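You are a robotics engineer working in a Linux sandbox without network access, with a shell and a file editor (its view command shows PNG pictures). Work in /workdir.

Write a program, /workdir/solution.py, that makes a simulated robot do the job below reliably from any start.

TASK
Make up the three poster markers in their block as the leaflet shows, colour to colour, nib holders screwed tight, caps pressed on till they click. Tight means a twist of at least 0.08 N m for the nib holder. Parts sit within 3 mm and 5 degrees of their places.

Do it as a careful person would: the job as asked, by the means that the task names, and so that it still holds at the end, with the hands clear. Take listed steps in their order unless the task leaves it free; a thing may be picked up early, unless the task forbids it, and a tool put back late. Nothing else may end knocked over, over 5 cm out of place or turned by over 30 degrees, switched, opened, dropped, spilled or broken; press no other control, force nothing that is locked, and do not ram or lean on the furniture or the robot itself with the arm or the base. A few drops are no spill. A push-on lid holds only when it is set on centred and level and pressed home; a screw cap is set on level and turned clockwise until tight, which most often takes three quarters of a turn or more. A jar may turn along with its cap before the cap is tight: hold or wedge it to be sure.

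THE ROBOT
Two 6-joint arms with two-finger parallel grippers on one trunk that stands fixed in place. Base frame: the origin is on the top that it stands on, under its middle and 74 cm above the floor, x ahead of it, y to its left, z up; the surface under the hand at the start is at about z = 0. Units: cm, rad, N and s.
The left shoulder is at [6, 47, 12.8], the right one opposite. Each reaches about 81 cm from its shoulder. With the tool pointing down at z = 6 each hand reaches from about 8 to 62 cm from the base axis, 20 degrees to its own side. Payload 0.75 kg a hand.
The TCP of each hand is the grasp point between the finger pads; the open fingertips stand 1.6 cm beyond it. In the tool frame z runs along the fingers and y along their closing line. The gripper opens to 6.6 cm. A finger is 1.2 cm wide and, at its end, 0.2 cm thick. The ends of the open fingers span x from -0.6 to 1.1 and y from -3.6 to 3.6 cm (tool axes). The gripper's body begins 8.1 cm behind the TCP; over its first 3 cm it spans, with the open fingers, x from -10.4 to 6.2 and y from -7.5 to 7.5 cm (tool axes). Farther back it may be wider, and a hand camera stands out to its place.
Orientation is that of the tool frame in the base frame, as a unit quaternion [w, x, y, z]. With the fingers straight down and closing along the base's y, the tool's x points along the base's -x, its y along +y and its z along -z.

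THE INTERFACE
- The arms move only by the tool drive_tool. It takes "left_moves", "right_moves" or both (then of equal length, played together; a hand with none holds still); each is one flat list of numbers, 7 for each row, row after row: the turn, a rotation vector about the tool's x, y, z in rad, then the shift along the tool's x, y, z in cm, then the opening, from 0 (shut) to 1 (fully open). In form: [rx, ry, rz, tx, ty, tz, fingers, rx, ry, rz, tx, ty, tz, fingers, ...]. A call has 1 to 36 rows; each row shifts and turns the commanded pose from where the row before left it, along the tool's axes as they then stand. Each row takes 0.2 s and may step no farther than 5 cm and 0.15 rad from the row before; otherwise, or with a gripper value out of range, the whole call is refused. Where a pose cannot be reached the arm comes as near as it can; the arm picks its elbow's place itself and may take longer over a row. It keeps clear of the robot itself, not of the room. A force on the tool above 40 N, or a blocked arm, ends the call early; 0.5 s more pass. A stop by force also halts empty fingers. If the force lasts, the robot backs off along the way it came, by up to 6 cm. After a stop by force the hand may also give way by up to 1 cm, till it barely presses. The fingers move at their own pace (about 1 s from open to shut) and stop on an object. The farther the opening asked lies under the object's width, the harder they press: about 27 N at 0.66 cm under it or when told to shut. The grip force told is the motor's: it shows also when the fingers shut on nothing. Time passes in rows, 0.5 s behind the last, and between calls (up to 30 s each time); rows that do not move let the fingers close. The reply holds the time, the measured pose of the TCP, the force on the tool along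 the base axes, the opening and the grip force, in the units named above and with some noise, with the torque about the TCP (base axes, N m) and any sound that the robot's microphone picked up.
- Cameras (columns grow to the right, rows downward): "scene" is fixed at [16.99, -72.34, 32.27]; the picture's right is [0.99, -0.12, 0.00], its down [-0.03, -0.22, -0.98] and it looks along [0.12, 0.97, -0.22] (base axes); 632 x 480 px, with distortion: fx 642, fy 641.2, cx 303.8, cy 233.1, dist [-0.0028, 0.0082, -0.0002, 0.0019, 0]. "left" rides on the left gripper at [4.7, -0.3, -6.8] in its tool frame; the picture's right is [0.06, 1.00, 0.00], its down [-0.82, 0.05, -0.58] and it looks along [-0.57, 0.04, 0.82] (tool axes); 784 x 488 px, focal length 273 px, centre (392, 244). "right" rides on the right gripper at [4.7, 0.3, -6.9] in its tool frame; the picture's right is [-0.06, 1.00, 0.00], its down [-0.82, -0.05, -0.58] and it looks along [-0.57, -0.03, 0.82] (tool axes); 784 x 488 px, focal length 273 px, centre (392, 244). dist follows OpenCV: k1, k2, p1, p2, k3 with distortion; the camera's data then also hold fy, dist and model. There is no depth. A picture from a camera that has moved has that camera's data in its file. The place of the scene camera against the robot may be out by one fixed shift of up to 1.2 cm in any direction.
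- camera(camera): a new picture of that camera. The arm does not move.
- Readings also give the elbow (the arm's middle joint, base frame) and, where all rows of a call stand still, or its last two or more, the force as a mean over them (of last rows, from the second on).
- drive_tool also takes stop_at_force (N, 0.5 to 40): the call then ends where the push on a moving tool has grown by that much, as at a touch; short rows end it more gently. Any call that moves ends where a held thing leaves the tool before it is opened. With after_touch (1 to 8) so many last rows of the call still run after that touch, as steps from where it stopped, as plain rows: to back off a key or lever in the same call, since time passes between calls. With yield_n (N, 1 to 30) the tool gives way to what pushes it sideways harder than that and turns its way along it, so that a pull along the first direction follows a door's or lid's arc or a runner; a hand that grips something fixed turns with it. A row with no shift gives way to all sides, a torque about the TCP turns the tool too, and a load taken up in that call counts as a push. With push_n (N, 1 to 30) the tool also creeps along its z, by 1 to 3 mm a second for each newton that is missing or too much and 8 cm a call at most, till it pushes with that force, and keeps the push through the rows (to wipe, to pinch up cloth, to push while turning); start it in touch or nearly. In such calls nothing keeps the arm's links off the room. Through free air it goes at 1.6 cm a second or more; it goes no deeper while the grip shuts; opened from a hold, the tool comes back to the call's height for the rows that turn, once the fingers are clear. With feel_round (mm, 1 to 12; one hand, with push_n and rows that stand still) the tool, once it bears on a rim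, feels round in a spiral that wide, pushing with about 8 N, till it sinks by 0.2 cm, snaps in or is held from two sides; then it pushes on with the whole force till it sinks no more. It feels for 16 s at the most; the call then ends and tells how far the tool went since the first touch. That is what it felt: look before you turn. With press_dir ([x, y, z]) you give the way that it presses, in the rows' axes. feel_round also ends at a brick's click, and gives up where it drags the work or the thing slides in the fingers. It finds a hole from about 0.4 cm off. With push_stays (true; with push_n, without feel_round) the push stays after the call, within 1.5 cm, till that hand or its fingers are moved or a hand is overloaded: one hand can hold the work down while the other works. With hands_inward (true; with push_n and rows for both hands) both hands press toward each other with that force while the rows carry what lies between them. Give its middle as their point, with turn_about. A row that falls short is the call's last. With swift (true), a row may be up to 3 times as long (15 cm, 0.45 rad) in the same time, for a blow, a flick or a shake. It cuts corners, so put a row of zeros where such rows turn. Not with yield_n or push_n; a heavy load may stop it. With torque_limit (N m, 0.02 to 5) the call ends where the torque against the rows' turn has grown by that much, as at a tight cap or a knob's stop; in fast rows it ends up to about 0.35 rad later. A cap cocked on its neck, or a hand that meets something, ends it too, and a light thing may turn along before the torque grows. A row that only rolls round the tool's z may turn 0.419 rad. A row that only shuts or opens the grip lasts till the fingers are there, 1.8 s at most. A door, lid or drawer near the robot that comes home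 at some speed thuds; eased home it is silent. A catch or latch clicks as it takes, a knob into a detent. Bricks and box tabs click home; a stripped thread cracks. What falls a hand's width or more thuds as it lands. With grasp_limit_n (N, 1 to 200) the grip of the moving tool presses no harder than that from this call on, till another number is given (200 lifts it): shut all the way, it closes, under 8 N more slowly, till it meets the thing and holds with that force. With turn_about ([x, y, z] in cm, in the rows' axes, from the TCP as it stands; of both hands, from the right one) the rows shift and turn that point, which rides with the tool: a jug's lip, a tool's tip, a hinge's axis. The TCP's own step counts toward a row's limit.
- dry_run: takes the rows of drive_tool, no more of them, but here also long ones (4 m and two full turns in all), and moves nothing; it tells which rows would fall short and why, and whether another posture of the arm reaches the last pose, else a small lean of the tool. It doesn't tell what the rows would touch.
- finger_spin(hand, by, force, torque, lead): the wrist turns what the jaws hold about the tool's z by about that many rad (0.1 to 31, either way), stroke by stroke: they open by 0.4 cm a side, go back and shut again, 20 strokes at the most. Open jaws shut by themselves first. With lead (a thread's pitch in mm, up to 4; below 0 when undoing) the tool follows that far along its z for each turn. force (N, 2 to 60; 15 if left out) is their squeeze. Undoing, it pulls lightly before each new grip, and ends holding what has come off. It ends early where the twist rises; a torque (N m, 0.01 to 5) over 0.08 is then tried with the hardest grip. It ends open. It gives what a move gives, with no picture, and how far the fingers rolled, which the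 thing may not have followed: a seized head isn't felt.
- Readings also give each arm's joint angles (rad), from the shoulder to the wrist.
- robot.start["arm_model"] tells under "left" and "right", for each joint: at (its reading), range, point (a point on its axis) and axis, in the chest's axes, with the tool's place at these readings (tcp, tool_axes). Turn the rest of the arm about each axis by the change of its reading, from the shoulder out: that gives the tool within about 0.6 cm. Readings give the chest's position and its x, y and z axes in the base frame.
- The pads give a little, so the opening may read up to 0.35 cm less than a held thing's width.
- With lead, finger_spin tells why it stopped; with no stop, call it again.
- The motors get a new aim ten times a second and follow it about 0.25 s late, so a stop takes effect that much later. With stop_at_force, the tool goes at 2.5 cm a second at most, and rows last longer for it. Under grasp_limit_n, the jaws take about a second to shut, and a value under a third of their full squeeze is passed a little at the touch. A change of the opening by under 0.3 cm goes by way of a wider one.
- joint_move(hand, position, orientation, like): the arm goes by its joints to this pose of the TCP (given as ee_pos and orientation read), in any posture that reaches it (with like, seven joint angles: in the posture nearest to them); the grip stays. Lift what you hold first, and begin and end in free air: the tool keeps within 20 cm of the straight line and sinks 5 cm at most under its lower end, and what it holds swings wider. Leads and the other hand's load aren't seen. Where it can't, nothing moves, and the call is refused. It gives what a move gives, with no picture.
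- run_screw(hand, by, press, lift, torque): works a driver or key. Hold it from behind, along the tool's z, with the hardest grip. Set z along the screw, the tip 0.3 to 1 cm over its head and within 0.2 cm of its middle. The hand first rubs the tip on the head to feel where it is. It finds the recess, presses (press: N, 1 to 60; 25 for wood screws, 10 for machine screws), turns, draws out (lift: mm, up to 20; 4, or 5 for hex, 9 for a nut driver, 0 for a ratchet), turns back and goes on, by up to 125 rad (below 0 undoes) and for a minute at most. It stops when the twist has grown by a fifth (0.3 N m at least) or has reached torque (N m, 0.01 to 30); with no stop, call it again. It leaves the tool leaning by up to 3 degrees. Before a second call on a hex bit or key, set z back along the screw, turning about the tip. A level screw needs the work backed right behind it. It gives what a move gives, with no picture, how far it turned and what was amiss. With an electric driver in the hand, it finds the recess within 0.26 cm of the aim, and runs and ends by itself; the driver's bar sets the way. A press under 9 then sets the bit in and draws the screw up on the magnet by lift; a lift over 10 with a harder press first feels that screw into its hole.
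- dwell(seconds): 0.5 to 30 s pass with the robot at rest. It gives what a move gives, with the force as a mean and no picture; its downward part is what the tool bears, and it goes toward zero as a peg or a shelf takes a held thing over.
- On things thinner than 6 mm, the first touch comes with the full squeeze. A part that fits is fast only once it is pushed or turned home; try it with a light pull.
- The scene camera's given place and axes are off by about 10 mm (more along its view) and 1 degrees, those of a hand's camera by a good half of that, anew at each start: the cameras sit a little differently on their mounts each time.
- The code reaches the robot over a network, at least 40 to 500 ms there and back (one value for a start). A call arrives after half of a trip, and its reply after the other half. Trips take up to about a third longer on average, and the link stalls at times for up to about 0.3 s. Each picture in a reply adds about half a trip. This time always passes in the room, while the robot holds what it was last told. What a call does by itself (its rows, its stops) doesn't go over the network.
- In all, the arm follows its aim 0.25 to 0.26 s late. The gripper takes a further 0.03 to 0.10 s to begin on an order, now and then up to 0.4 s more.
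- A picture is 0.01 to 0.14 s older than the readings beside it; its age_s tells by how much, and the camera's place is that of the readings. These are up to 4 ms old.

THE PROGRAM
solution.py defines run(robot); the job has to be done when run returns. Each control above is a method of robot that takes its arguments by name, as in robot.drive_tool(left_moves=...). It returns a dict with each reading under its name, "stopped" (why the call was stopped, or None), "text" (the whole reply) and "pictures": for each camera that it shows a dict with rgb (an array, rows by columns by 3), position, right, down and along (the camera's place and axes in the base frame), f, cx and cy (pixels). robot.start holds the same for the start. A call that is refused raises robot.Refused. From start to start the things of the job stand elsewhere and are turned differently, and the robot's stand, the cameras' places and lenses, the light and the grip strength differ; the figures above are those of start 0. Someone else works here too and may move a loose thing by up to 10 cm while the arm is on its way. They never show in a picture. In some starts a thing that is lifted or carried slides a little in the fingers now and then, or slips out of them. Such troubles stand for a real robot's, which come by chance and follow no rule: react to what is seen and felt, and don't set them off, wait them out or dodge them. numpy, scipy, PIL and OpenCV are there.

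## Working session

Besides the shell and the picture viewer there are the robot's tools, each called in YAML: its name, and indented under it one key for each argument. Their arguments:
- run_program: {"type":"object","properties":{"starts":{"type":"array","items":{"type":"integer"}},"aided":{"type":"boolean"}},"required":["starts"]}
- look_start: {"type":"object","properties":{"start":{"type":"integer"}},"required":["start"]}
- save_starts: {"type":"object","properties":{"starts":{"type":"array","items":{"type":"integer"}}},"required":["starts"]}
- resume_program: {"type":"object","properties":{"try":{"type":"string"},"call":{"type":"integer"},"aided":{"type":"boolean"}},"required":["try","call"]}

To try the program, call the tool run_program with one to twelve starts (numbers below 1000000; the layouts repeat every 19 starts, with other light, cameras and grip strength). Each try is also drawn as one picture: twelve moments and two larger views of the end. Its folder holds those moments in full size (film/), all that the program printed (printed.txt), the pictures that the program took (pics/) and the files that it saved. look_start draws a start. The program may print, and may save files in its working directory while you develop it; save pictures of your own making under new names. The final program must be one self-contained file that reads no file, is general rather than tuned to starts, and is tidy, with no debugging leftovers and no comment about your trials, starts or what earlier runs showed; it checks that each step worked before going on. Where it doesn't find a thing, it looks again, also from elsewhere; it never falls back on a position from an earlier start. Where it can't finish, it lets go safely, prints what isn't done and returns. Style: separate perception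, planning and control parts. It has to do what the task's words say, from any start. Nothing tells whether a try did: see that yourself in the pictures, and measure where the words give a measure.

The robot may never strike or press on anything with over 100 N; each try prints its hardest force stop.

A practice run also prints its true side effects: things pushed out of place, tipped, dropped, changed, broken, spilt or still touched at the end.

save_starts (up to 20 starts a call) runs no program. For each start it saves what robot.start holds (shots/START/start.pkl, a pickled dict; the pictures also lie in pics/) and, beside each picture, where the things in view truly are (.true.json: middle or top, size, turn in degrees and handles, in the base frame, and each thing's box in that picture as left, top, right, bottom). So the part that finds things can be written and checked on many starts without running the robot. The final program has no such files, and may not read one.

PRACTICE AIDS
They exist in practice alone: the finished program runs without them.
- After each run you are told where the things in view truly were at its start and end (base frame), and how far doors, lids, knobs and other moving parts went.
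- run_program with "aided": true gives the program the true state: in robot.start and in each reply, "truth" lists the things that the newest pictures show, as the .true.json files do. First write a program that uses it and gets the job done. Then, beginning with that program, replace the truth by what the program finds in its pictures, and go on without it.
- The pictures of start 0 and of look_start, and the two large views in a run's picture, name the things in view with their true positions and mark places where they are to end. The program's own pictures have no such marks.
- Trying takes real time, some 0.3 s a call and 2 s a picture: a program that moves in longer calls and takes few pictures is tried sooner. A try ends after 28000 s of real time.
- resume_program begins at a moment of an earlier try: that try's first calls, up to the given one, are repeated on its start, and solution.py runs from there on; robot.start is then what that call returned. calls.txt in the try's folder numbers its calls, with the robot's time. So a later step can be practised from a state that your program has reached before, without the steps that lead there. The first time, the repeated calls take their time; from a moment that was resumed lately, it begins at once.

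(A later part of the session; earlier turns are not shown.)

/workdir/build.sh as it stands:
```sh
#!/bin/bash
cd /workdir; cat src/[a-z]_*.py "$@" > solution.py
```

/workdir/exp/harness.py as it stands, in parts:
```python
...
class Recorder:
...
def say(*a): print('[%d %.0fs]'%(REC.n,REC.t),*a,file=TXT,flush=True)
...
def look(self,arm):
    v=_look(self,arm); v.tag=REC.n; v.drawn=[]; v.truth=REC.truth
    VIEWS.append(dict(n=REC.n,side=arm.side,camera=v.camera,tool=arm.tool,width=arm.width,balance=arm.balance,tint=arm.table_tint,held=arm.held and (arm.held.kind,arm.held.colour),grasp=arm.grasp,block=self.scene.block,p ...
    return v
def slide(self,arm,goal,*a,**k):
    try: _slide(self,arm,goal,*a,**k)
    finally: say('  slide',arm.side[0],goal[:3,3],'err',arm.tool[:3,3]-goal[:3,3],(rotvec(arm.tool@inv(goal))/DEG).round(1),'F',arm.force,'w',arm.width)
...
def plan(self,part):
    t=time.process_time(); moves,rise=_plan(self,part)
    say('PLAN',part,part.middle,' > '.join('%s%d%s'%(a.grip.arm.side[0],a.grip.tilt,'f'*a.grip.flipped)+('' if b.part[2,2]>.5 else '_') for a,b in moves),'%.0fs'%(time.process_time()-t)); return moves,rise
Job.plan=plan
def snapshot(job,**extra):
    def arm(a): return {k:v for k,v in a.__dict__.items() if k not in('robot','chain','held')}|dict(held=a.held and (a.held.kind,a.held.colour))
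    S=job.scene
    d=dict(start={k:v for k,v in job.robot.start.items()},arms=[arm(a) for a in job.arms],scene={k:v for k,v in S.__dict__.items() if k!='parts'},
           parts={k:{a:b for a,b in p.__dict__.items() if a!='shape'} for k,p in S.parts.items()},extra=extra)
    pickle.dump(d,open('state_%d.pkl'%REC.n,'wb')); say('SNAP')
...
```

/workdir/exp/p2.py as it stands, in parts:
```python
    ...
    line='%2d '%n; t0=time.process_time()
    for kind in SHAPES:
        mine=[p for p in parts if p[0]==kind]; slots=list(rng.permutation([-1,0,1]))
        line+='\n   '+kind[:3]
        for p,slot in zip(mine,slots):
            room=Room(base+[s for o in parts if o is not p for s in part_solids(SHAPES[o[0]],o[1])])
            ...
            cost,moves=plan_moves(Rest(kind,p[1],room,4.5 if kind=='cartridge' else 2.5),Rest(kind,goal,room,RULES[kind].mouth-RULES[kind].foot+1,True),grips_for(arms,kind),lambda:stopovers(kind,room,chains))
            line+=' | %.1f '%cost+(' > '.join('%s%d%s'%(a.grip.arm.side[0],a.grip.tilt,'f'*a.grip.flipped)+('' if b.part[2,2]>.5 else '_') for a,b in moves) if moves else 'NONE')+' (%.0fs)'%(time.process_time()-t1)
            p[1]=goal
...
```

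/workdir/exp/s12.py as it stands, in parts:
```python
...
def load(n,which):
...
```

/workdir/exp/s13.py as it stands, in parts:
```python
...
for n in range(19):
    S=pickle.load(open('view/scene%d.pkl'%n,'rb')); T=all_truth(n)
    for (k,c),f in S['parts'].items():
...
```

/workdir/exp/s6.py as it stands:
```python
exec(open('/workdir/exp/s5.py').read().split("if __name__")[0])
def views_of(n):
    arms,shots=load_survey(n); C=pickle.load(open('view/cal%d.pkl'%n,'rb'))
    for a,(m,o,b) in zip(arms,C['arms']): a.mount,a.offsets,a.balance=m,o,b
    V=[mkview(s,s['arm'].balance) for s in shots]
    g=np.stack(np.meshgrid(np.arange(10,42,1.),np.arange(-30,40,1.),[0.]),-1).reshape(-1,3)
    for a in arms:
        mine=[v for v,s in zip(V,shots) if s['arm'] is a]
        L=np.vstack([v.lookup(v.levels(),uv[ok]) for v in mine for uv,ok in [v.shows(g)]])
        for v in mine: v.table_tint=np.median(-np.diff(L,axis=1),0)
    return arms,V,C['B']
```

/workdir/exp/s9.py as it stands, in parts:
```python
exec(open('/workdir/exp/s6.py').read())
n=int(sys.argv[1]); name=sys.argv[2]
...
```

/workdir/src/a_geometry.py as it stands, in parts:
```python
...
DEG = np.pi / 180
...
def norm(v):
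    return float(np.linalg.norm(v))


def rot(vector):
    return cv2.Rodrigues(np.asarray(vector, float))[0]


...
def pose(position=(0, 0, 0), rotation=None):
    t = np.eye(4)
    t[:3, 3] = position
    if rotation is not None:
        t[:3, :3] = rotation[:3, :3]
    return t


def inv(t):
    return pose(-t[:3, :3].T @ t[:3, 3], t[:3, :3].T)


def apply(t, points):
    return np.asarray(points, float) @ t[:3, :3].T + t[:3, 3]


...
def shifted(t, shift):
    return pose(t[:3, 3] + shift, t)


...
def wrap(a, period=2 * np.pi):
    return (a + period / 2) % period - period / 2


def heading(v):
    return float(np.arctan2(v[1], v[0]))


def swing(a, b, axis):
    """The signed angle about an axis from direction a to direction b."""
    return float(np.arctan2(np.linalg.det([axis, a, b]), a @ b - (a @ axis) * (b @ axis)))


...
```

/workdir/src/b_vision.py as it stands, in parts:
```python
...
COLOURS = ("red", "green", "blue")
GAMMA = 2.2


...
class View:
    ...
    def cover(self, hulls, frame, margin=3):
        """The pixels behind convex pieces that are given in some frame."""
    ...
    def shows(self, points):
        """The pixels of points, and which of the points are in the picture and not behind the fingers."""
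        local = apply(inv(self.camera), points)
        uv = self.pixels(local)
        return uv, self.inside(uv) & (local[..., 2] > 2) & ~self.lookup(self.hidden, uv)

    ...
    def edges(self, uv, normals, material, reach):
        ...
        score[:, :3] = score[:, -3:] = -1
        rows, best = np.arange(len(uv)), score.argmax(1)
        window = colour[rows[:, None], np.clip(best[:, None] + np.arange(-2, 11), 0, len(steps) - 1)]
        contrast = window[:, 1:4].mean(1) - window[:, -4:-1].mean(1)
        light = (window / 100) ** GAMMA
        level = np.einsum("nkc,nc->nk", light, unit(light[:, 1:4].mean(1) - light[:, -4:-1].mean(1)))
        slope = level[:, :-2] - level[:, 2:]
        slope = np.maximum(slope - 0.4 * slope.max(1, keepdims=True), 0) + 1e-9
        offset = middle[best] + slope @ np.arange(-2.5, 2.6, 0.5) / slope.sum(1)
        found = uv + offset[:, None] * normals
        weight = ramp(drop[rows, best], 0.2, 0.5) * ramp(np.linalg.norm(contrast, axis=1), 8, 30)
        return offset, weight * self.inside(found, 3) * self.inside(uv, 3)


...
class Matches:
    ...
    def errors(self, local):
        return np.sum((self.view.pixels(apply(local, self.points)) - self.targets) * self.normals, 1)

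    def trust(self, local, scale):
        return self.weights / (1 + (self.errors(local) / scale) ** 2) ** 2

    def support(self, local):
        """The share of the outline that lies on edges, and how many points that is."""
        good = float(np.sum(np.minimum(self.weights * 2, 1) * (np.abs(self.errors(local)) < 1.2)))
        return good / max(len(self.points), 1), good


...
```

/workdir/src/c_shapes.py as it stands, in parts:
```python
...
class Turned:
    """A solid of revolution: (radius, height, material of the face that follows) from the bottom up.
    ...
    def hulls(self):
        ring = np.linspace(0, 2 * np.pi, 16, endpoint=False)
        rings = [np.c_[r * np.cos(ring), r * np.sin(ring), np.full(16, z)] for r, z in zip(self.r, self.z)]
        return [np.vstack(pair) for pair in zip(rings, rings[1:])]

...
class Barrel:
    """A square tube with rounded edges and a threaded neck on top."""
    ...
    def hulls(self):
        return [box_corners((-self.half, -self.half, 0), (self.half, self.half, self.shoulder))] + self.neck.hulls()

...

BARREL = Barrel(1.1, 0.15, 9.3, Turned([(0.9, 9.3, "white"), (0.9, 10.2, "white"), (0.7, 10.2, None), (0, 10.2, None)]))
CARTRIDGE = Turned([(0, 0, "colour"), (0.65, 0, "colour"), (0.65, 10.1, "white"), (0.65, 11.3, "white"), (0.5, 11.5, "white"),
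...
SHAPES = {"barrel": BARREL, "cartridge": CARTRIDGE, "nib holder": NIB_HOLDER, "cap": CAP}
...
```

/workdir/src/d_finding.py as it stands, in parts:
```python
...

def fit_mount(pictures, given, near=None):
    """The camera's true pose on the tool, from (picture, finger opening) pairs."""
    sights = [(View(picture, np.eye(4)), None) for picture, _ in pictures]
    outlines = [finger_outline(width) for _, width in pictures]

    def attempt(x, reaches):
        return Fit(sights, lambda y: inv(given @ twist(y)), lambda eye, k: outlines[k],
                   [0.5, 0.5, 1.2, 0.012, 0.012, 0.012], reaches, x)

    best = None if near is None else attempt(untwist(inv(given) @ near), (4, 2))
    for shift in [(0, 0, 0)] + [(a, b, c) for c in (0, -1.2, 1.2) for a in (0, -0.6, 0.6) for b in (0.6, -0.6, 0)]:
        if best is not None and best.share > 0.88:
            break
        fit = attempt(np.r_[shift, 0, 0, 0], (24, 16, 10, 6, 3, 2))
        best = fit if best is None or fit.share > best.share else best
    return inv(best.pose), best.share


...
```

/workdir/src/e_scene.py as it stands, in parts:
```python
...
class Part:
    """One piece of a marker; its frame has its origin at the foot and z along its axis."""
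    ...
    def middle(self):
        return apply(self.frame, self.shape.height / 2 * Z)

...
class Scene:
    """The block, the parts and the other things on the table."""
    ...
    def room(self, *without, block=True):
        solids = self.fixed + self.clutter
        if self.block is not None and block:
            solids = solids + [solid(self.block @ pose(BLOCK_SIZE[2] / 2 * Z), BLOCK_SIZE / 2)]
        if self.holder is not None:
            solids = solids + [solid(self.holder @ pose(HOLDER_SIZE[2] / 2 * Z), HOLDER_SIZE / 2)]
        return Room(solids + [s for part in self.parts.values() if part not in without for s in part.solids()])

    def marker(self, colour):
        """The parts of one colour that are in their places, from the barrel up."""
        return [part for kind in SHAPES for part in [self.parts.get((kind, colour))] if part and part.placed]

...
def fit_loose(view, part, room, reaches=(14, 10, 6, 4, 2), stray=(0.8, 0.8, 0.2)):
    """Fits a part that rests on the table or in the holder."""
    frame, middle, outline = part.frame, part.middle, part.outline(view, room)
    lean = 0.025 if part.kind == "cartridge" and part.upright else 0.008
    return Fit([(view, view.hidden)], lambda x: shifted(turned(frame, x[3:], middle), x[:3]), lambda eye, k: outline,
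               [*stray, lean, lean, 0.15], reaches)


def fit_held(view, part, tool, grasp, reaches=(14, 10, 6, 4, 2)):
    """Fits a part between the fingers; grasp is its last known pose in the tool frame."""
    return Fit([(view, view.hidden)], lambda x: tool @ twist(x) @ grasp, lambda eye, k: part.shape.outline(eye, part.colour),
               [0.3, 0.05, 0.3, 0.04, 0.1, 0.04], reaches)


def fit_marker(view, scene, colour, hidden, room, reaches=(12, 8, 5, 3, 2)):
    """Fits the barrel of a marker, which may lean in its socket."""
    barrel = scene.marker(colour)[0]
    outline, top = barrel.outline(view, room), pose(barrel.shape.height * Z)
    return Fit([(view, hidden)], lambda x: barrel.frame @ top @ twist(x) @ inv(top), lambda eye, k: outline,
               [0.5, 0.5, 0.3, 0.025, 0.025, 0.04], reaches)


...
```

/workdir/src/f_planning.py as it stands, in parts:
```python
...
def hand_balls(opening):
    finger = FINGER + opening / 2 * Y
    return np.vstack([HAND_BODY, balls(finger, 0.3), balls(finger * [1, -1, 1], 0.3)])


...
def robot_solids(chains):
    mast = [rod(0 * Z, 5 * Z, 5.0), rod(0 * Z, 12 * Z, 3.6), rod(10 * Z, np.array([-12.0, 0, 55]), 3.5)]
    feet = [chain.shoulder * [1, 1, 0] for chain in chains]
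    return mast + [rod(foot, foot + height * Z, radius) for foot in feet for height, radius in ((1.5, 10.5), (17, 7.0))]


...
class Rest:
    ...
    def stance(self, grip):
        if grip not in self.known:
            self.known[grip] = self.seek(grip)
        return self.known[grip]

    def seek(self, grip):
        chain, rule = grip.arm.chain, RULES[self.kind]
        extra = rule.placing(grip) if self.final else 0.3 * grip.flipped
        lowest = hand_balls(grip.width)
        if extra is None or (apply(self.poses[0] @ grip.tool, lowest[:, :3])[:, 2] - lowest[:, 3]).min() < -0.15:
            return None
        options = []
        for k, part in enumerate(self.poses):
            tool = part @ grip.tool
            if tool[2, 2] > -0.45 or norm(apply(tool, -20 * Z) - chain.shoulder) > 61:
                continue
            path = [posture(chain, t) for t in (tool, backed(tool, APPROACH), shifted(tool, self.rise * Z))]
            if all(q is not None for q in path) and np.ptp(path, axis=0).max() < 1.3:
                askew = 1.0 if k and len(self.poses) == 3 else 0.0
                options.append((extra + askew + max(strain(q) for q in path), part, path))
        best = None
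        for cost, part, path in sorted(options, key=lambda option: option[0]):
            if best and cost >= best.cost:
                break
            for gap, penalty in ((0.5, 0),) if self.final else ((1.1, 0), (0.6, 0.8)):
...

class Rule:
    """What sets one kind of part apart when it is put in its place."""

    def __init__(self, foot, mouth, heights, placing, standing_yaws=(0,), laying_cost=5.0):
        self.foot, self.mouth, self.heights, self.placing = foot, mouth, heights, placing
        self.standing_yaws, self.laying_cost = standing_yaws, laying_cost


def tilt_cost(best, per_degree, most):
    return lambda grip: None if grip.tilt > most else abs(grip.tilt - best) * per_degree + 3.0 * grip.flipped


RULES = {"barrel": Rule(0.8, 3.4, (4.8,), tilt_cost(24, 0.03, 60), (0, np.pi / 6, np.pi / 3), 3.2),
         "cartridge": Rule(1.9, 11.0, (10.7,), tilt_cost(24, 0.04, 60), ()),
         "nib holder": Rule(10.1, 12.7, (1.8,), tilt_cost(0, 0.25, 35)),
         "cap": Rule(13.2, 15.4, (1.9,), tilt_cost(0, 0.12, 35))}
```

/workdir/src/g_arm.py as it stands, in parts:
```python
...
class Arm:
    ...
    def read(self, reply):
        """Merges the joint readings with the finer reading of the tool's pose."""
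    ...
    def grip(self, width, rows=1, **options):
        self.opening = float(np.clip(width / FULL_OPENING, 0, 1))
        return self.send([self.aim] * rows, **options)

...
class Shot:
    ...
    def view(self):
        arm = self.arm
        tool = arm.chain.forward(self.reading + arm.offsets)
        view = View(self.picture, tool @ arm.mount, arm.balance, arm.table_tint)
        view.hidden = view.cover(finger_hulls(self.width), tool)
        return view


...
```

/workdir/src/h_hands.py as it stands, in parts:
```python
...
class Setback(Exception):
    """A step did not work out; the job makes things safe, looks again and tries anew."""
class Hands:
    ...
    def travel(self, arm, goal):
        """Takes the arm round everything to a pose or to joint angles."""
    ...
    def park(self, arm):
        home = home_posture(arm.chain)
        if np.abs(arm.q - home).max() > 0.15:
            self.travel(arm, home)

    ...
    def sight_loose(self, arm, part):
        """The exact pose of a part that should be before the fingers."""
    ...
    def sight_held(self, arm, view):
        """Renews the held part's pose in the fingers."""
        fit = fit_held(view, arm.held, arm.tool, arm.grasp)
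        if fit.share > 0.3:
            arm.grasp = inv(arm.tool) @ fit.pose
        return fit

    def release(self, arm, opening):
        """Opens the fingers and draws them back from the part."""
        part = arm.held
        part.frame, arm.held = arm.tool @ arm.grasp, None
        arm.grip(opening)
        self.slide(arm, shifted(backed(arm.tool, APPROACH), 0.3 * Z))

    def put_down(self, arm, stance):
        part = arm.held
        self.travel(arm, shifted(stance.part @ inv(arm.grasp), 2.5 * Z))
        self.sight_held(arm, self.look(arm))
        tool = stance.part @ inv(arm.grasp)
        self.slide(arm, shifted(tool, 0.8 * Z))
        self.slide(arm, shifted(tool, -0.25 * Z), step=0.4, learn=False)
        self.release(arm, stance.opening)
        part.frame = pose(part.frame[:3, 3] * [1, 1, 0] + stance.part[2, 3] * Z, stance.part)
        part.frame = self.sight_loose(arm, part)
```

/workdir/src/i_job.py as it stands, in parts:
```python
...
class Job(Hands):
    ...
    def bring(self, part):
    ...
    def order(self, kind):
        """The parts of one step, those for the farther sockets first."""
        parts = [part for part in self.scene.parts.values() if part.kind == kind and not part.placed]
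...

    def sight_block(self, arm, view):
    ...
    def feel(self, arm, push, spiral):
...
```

View /workdir/view/m.png

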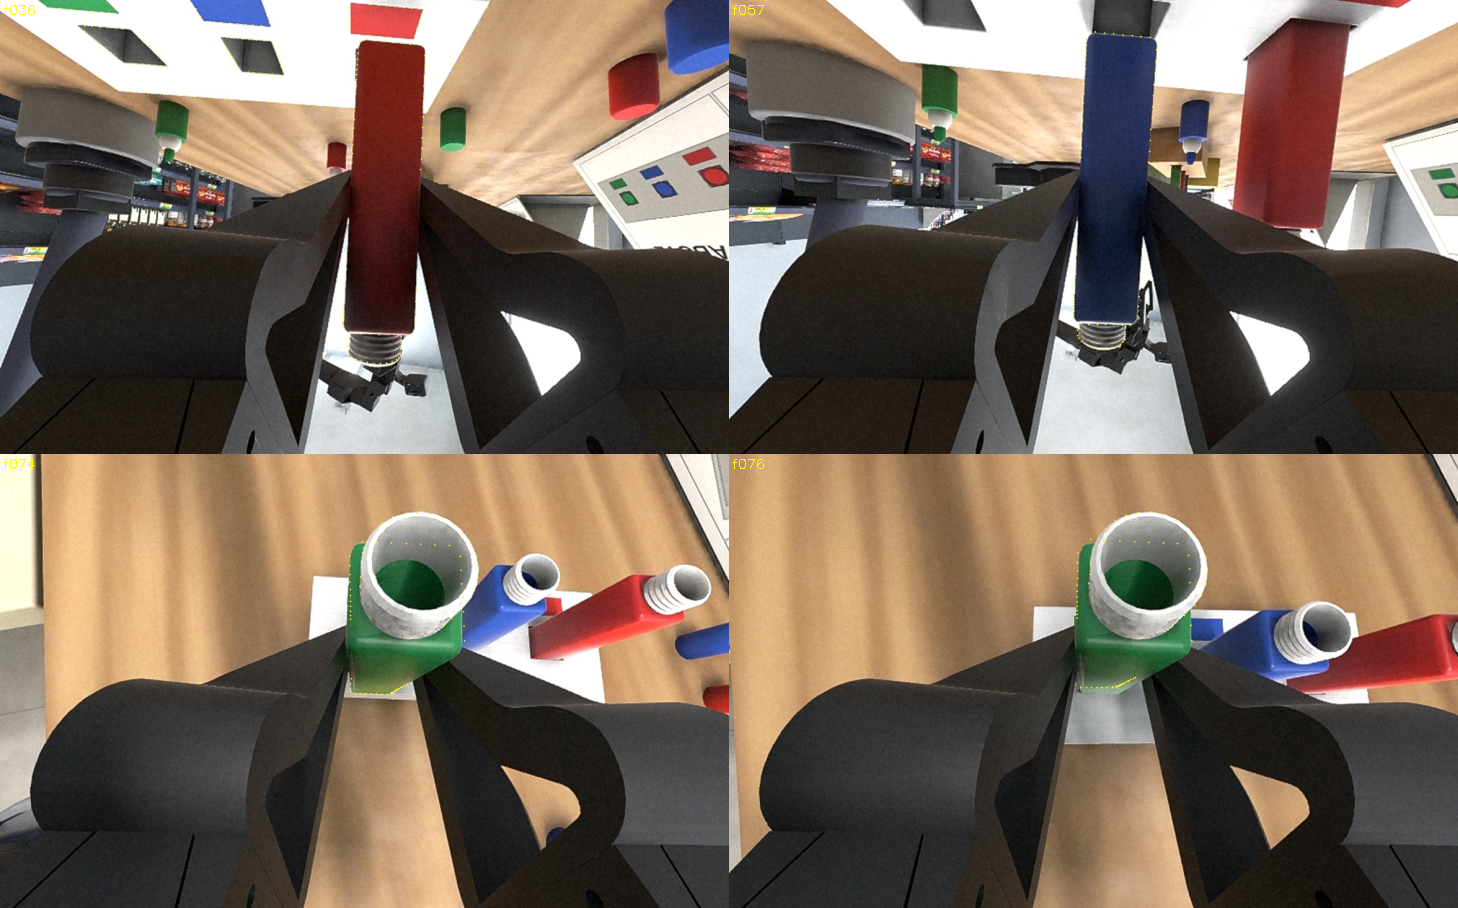

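```bash
cd /workdir && cat > exp/s14.py <<'EOF'
exec(open('/workdir/exp/s6.py').read())
from scipy.optimize import least_squares
data=[]
for n in range(0,19,2):
    arms,V,B=views_of(n); sc=Scene(robot_solids([a.chain for a in arms])); sc.block=B; S=pickle.load(open('view/scene%d.pkl'%n,'rb'))
    for (k,c),f in S['parts'].items():
        if k!='barrel': continue
        p=Part(k,c,f); p.frame=shifted(f,(1.1-p.middle[2])*Z)
        for v in V:
            d=norm(p.middle-v.camera[:3,3])
            if d>40 or not v.shows(apply(p.frame,[[0,0,-1],[0,0,11]]))[1].all(): continue
            ft=fit_loose(v,p,sc.room(),(6,4,2,2),(1,1,.003))
            if ft.share<.75: continue
            m=ft.matches[0]; loc=inv(v.camera)@ft.pose; e=-m.errors(loc); w=m.trust(loc,1.5)>.3; P=m.points
            eye=apply(inv(ft.pose),v.camera[:3,3]); diag=abs(wrap(heading(eye),np.pi/2))/DEG
            side=w&(P[:,2]>.3)&(P[:,2]<9.0); foot=w&(P[:,2]<.2); sh=w&(P[:,2]>9.1)&(P[:,2]<9.35); neck=w&(P[:,2]>10.1); ns=w&(P[:,2]>9.4)&(P[:,2]<10.1)
            px=apply(loc,[0,0,5.])[2]/273
            if side.sum()>20 and foot.sum()>3 and sh.sum()>3: data.append([d,diag,e[side].mean(),e[side].mean()*px,(e[foot].mean()+e[sh].mean())*px,(e[foot].mean()+e[neck].mean())*px if neck.sum()>2 else np.nan,e[ns].mean()*px if ns.sum()>2 else np.nan,COLOURS.index(c)])
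D=np.array(data); print(len(D))
for lo,hi in ((0,10),(10,20),(20,32),(32,46)):
    m=(D[:,1]>=lo)&(D[:,1]<hi); print('diag',lo,m.sum(),np.nanmedian(D[m],0))
for lo,hi in ((0,25),(25,31),(31,41)):
    m=(D[:,0]>=lo)&(D[:,0]<hi); print('dist',lo,m.sum(),np.nanmedian(D[m],0))
EOF
./py exp/s14.py 2>&1 | grep -v Warn
```

```text
  return np.nanmean(a, axis, out=out, keepdims=keepdims)
57
diag 0 11 [32.424  2.949 -0.296 -0.029 -0.094 -0.047 -0.067  2.   ]
diag 10 9 [33.714 17.36  -0.292 -0.031 -0.135 -0.057 -0.038  2.   ]
diag 20 21 [35.248 24.978 -0.273 -0.032 -0.136 -0.066 -0.059  1.   ]
diag 32 16 [36.431 38.704 -0.335 -0.036 -0.113 -0.042 -0.073  1.5  ]
dist 0 0 [nan nan nan nan nan nan nan nan]
dist 25 6 [29.632 19.357 -0.49  -0.048 -0.112 -0.06  -0.017  2.   ]
dist 31 51 [35.248 24.978 -0.274 -0.032 -0.131 -0.06  -0.061  1.   ]
```

```bash
cd /workdir && ./py - <<'EOF'
b=open('src/b_vision.py').read()
b=b.replace('''slope.sum(1)
        found''','''slope.sum(1) + FRINGE * (material in COLOURS)
        found''').replace('GAMMA = 2.2','GAMMA = 2.2\nFRINGE = 0.25')
open('src/b_vision.py','w').write(b)
c=open('src/c_shapes.py').read()
c=c.replace('Barrel(1.1, 0.15, 9.3, Turned([(0.9, 9.3, "white"), (0.9, 10.2, "white"), (0.7, 10.2, None)','Barrel(1.1, 0.15, 9.25, Turned([(0.9, 9.25, "white"), (0.9, 10.2, "white"), (0.78, 10.2, None)')
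open('src/c_shapes.py','w').write(c)
f=open('src/f_planning.py').read()
f=f.replace('''        lowest = hand_balls(grip.width)
        if extra is None or (apply(self.poses[0] @ grip.tool, lowest[:, :3])[:, 2] - lowest[:, 3]).min() < -0.15:
            return None
        options = []
        for k, part in enumerate(self.poses):
            tool = part @ grip.tool
''','''        short, lowest = rule.short(grip) if self.final else 0.0, hand_balls(grip.width)
        if extra is None or (apply(self.poses[0] @ grip.tool, lowest[:, :3])[:, 2] - lowest[:, 3]).min() < -0.15:
            return None
        options = []
        for k, part in enumerate(self.poses):
            part = shifted(part, short * Z)
            tool = part @ grip.tool
''').replace('shifted(tool, self.rise * Z))]','shifted(tool, (self.rise - short) * Z))]')
i=f.index('class Rule:')
f=f[:i]+'''class Rule:
    """What sets one kind of part apart when it is put in its place.

    Its foot goes in at the height mouth and ends at the height foot. A grip is tilted by most
    degrees at most, and costs per_degree for each degree away from the best tilt.
    """

    def __init__(self, foot, mouth, heights, best, most, per_degree, standing_yaws=(0,), laying_cost=5.0):
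        self.foot, self.mouth, self.heights = foot, mouth, heights
        self.best, self.most, self.per_degree = best, most, per_degree
        self.standing_yaws, self.laying_cost = standing_yaws, laying_cost

    def short(self, grip):
        """How far above its end the fingers have to let the part go."""
        return max(self.mouth + 1.5 - grip.height - self.foot, 0.0)

    def placing(self, grip):
        """The cost of setting the part in with a grip, or None if the camera could not watch its foot."""
        x, _, z = inv(grip.tool)[:3, 3]
        if grip.flipped or grip.tilt > self.most or x > 4.9 + 0.12 * z:
            return None
        return abs(grip.tilt - self.best) * self.per_degree + 0.3 * self.short(grip)


RULES = {"barrel": Rule(0.8, 3.4, (4.6,), 24, 60, 0.03, (0, np.pi / 6, np.pi / 3), 3.2),
         "cartridge": Rule(1.2, 11.0, (10.7, 9.0, 7.0, 6.0), 24, 52, 0.05, ()),
         "nib holder": Rule(10.1, 12.7, (1.8,), 0, 35, 0.25),
         "cap": Rule(13.2, 15.4, (1.9,), 0, 35, 0.12)}
'''
f=f.replace("        return max(self.mouth + 1.5 - grip.height - self.foot, 0.0)","        return max(self.mouth + 1.5 - grip.height - self.foot, 0.0) if grip.kind == \"cartridge\" else 0.0")
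open('src/f_planning.py','w').write(f)
h=open('src/h_hands.py').read()
h=h.replace('''        part.frame = pose(part.frame[:3, 3] * [1, 1, 0] + stance.part[2, 3] * Z, stance.part)
        part.frame = self.sight_loose(arm, part)
''','''        part.frame = pose(part.frame[:3, 3] * [1, 1, 0] + stance.part[2, 3] * Z, stance.part)
        part.frame = settled(self.sight_loose(arm, part), part.frame)
''')
open('src/h_hands.py','w').write(h)
d=open('src/d_finding.py').read()
d=d.replace('def fit_mount','''def settled(seen, resting):
    """The pose seen, with the height and the slope of a pose that rests on its support."""
    yaw = heading(seen[:3, 2]) - heading(resting[:3, 2]) if abs(resting[2, 2]) < 0.5 else swing(resting[:3, 0], seen[:3, 0], Z)
    return pose(np.r_[seen[:2, 3], resting[2, 3]], rot(yaw * Z) @ resting[:3, :3])


def fit_mount''')
open('src/d_finding.py','w').write(d)
s=open('exp/p2.py').read().replace("'%s%d%s'%(a.grip.arm.side[0],a.grip.tilt,'f'*a.grip.flipped)","'%s%d%s'%(a.grip.arm.side[0],a.grip.tilt,'f'*a.grip.flipped)+('/%.0f'%a.grip.height if kind=='cartridge' else '')").replace("for kind in SHAPES:","for kind in ('barrel','cartridge'):").replace("line+='\\n   '+kind[:3]","line+='  '+kind[:3]").replace("+' (%.0fs)'%(time.process_time()-t1)","")
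open('exp/p2.py','w').write(s)
h=open('exp/harness.py').read().replace("'%s%d%s'%(a.grip.arm.side[0],a.grip.tilt,'f'*a.grip.flipped)","'%s%d%s/%.1f'%(a.grip.arm.side[0],a.grip.tilt,'f'*a.grip.flipped,a.grip.height)")
open('exp/harness.py','w').write(h)
EOF
(./py exp/p2.py 0 1 2 3 4 5 6 7 8 9 > view/a.txt 2>&1 &) ; timeout 560 ./py exp/p2.py 10 11 12 13 14 15 16 17 18 > view/b.txt 2>&1; sleep 8; cat view/a.txt view/b.txt; ls runs/017_start60/*.pkl
```

```text
 0   bar | 2.0 l52 | 5.2 l90_ > l52 | 4.5 l45f > r24  car | 1.6 r24/11 | 1.6 r24/11 | 1.6 r24/11
 1   bar | 1.5 l52 | 5.2 l90_ > l52 | 1.6 l52  car | 1.6 r24/11 | 3.8 r35/7 | 1.6 l24/11
 2   bar | 1.9 l60 | 1.5 l52 | 1.7 l60  car | 1.7 r24/11 | 1.6 r24/11 | 1.6 r24/11
 3   bar | 1.6 l52 | 1.9 l60 | 4.7 l90_ > l52  car | 3.5 r35/9 | 3.2 r35/9 | 2.9 l35/9
 4   bar | 1.6 l52 | 5.1 l90_ > r52 | 4.6 l45f > r24  car | 1.6 r24/11 | 1.6 r24/11 | 1.6 r24/11
 5   bar | 1.9 l60 | 1.5 l52 | 1.5 l52  car | 1.6 r24/11 | 1.6 r24/11 | 1.6 r24/11
 6   bar | 1.5 l52 | 1.8 l60 | 1.6 l52  car | 2.9 r35/9 | 3.2 r35/9 | 1.6 l24/11
 7   bar | 1.8 l60 | 4.2 l52 | 6.3 l90_ > l60  car | 1.6 r24/11 | 1.6 r24/11 | 1.6 l24/11
 8   bar | 1.6 l52 | 5.1 l52 | 1.6 l52  car | 4.2 l35/7 | 3.0 r35/9 | 2.8 l35/9
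 9   bar | 1.6 l52 | 2.1 l60 | 1.7 l52  car | 1.6 l24/11 | 1.6 l24/11 | 1.6 l24/11
10   bar | 1.6 l52 | 1.6 l52 | 1.6 l52  car | 1.6 r24/11 | 1.6 r24/11 | 1.6 r24/11
11   bar | 1.6 l52 | 4.4 l45f > r24 | 1.8 l60  car | 1.7 r24/11 | 2.1 r24/11 | 1.7 r24/11
12   bar | 5.0 l90_ > l52 | 2.6 l60 | 3.7 l52 > r24  car | 1.7 r24/11 | 1.6 r24/11 | 1.6 r24/11
13   bar | 1.6 l52 | 1.6 l52 | 1.6 l52  car | 1.6 l24/11 | 1.6 r24/11 | 1.6 l24/11
14   bar | 2.0 l60 | 4.5 l45f > r24 | 5.0 l90_ > l52  car | 3.0 r35/9 | 2.9 r35/9 | 1.6 l24/11
15   bar | 2.0 l60 | 5.9 l90_ > l52 | 2.0 l52  car | 1.6 r24/11 | 2.9 r35/9 | 2.5 r24/9
16   bar | 1.5 l52 | 1.8 l60 | 2.0 l45  car | 1.6 r24/11 | 1.6 r24/11 | 1.6 r24/11
17   bar | 1.5 l52 | 1.9 l60 | 1.6 l52  car | 1.6 r24/11 | 1.6 r24/11 | 2.9 r35/9
18   bar | 2.1 l60 | 3.9 l60 > r24 | 3.9 l60 > r24  car | 1.7 r24/11 | 1.6 r24/11 | 1.7 r24/11
runs/017_start60/rec.pkl
runs/017_start60/state_108.pkl
runs/017_start60/state_109.pkl
runs/017_start60/state_26.pkl
runs/017_start60/state_74.pkl
runs/017_start60/state_91.pkl
```

```bash
cd /workdir && cat > exp/x2.py <<'EOF'
def sight_marker(job,arm,view,colour):
    S=job.scene; hid=view.hidden|view.cover(arm.held.shape.hulls(),arm.tool@arm.grasp)
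    stack=S.marker(colour)
    f=fit_marker(view,S,colour,hid,S.room(arm.held,stack[0]))
    if f.share>.4:
        D=f.pose@inv(stack[0].frame)
        for p in stack: p.frame=D@p.frame
    return f
def set_cartridge(job,arm,stance):
    part,S=arm.held,job.scene; barrel=S.marker(part.colour)[0]
    def over(h): return pose(apply(barrel.frame,(10.2+h)*Z),stance.part)@inv(arm.grasp)
    def rel(): return apply(inv(barrel.frame),(arm.tool@arm.grasp)[:3,3])-10.2*Z
    job.travel(arm,over(1.2)@pose((-1.5,0,-1.0)))
    v=job.look(arm); job.sight_held(arm,v); job.sight_block(arm,v); sight_marker(job,arm,v,part.colour)
    for k in range(3):
        job.slide(arm,over(.9))
        v=job.look(arm); job.sight_held(arm,v); sight_marker(job,arm,v,part.colour)
        job.slide(arm,over(.3),within=.08); say('rel',rel())
        job.slide(arm,over(-.6),step=.3,learn=False); say('rel',rel())
        v=job.look(arm); fit_held(v,part,arm.tool,arm.grasp)
        if rel()[2]<-.35: break
        job.feel(arm,3,4); say('rel',rel())
        v=job.look(arm); fit_held(v,part,arm.tool,arm.grasp)
        if rel()[2]<-.35: break
    else: raise Setback('not in')
    job.slide(arm,over(stance.part[2,3]-11.0),step=1,learn=False); say('rel',rel())
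    job.release(arm,stance.opening); part.frame=barrel.frame@pose(.4*Z)
    v=job.look(arm); say([t for t in v.truth if t['name']=='ink cartridge' and norm(t['centre'][:2]-part.middle[:2])<2])
Job.set_cartridge=set_cartridge
def experiment(job):
    for part in job.order('cartridge'):
        job.bring(part); snapshot(job)
    for a in job.arms: job.park(a)
    snapshot(job)
EOF
echo "{'resume':('017_start60',109)}" > cfg.txt; ./build.sh exp/harness.py exp/x2.py; tail -2 runs/017_start60/calls.txt
```

```text
108 183.4 s drive_tool
109 189.8 s drive_tool
```

resume_program:
  try: "017_start60"
  call: 109
  aided: true

```text
start 60: the program ran to its end; ended at 202 s after 7 calls; force stops 0; side effects: poster ink red is still touched; picture: runs/018_start60/film.png
truly, at the start (base frame, cm): marker block middle [27.3, 15.3, 1.7], turned -21.0 degrees; marker barrel middle [27.8, 39.0, 1.1], turned -97.0 degrees; ink cartridge middle [39.9, -15.3, 6.4], turned -101.0 degrees; marker barrel middle [27.1, 28.3, 1.1], turned -90.0 degrees; ink cartridge middle [39.0, -19.8, 6.4], turned -101.0 degrees; marker barrel middle [42.2, 26.0, 1.1], turned -88.0 degrees; ink cartridge middle [40.8, -10.9, 6.4], turned -101.0 degrees; nib holder middle [31.0, 3.8, 2.7], turned -161.0 degrees; marker cap middle [23.5, 4.3, 1.6], turned 93.0 degrees; nib holder middle [25.6, -6.2, 2.7], turned 156.0 degrees; marker cap middle [29.3, -15.1, 1.6], turned 156.0 degrees; nib holder middle [15.5, -10.4, 2.7], turned -173.0 degrees; marker cap middle [36.3, 0.1, 1.6], turned -60.0 degrees; cartridge holder middle [39.9, -15.3, 2.0], turned -101.0 degrees; marker leaflet middle [58.9, 9.9, 13.3], turned -91.0 degrees; memo cube middle [36.0, -27.0, 2.5],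 turned -94.0 degrees
truly, at the end (base frame, cm): marker block middle [27.3, 15.3, 1.7], turned -21.0 degrees; marker barrel middle [21.4, 17.5, 5.9], turned -20.0 degrees; ink cartridge middle [39.8, -15.3, 10.7], turned -100.0 degrees; marker barrel middle [27.3, 15.3, 5.9], turned -21.0 degrees; ink cartridge middle [39.0, -19.8, 6.4], turned -101.0 degrees; marker barrel middle [33.1, 13.1, 5.9], turned 159.0 degrees; ink cartridge middle [40.7, -10.9, 6.4], turned -101.0 degrees; nib holder middle [31.0, 3.8, 2.7], turned -161.0 degrees; marker cap middle [23.5, 4.3, 1.6], turned 93.0 degrees; nib holder middle [25.6, -6.2, 2.7], turned 156.0 degrees; marker cap middle [29.3, -15.1, 1.6], turned 156.0 degrees; nib holder middle [15.5, -10.4, 2.7], turned -173.0 degrees; marker cap middle [36.3, 0.1, 1.6], turned -60.0 degrees; cartridge holder middle [39.9, -15.3, 2.0], turned -101.0 degrees; memo cube middle [36.0, -27.0, 2.5], turned -94.0 degrees; memo cube middle [26.5, -26.5, 2.5], turned -87.0 degrees
EXC
```

```bash
cd /workdir && cat last.sh; ./last.sh 1 200 | grep -v "slide" | head -70
```

```text
#!/bin/bash
# last.sh [from line] : tail of the newest run's log
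R=$(ls -d /workdir/runs/* | tail -1); echo $R; sed -n "${1:-19},\$p" $R/log.txt | sed 's/play \[[^]]*\]//; s/  */ /g' | grep -v '^true' | cut -c1-${2:-200}
/workdir/runs/018_start60
[109 0s] PLAN red cartridge [ 40.6 -15.66 6.35] r35/9.0 2s
[111 195s] fit_loose [-0.17 0.47 -0.26] [-0.55 0.08 1.02] share 0.80 n 41 sig [0.04 0.16 0.05]
[116 202s] fit_held [-0.05 -0. -0.15] [ 0.05 -2.53 0.01] share 0.62 n 43 sig [0.04 0.02 0.05]
[116 202s] Traceback (most recent call last):
 File "solution.py", line 1795, in run
 try: experiment(job)
 ~~~~~~~~~~^^^^^
 File "solution.py", line 1829, in experiment
 job.bring(part); snapshot(job)
 ~~~~~~~~~^^^^^^
 File "solution.py", line 1673, in bring
 getattr(self, "set_" + part.kind.split()[0])(arm, put)
 ~~~~~~~~~~~~~~~~~~~~~~~~~~~~~~~~~~~~~~~~~~~~^^^^^^^^^^
 File "solution.py", line 1810, in set_cartridge
 job.travel(arm,over(1.2)@pose((-1.5,0,-1.0)))
 ~~~~~~~~~~^^^^^^^^^^^^^^^^^^^^^^^^^^^^^^^^^^^
 File "solution.py", line 1513, in travel
 raise Setback(f"the {arm.side} arm has no free way")
<run_path>.Setback: the right arm has no free way
```

```bash
cd /workdir && ls && wc -l src/*.py exp/*.py
```

```text
build.sh
cfg.txt
dev.py
exp
last.sh
mont.py
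pics
py
runs
shots
solution.py
src
start0
tools.py
view
   235 src/a_geometry.py
   255 src/b_vision.py
   176 src/c_shapes.py
    92 src/d_finding.py
   244 src/e_scene.py
   305 src/f_planning.py
   156 src/g_arm.py
   181 src/h_hands.py
    74 src/i_job.py
    41 exp/base.py
   122 exp/common.py
    41 exp/e1.py
    22 exp/e2.py
    37 exp/e3.py
    29 exp/e4.py
    18 exp/e5.py
    40 exp/e6.py
    29 exp/e7.py
    23 exp/e8.py
    28 exp/e9.py
    57 exp/f1.py
    31 exp/f2.py
    35 exp/f3.py
    77 exp/f4.py
    39 exp/f5.py
    11 exp/f6.py
    27 exp/f7.py
    27 exp/f8.py
    18 exp/f9.py
    79 exp/harness.py
     7 exp/p1.py
    31 exp/p2.py
    15 exp/rec.py
    25 exp/s10.py
    36 exp/s11.py
    38 exp/s12.py
     7 exp/s13.py
    23 exp/s14.py
     9 exp/s3.py
     9 exp/s4.py
    33 exp/s5.py
    11 exp/s6.py
    22 exp/s7.py
    20 exp/s8.py
    13 exp/s9.py
    16 exp/t1.py
     9 exp/t2.py
    11 exp/t3.py
     8 exp/t4.py
     7 exp/x1.py
    34 exp/x2.py
  2933 total
```

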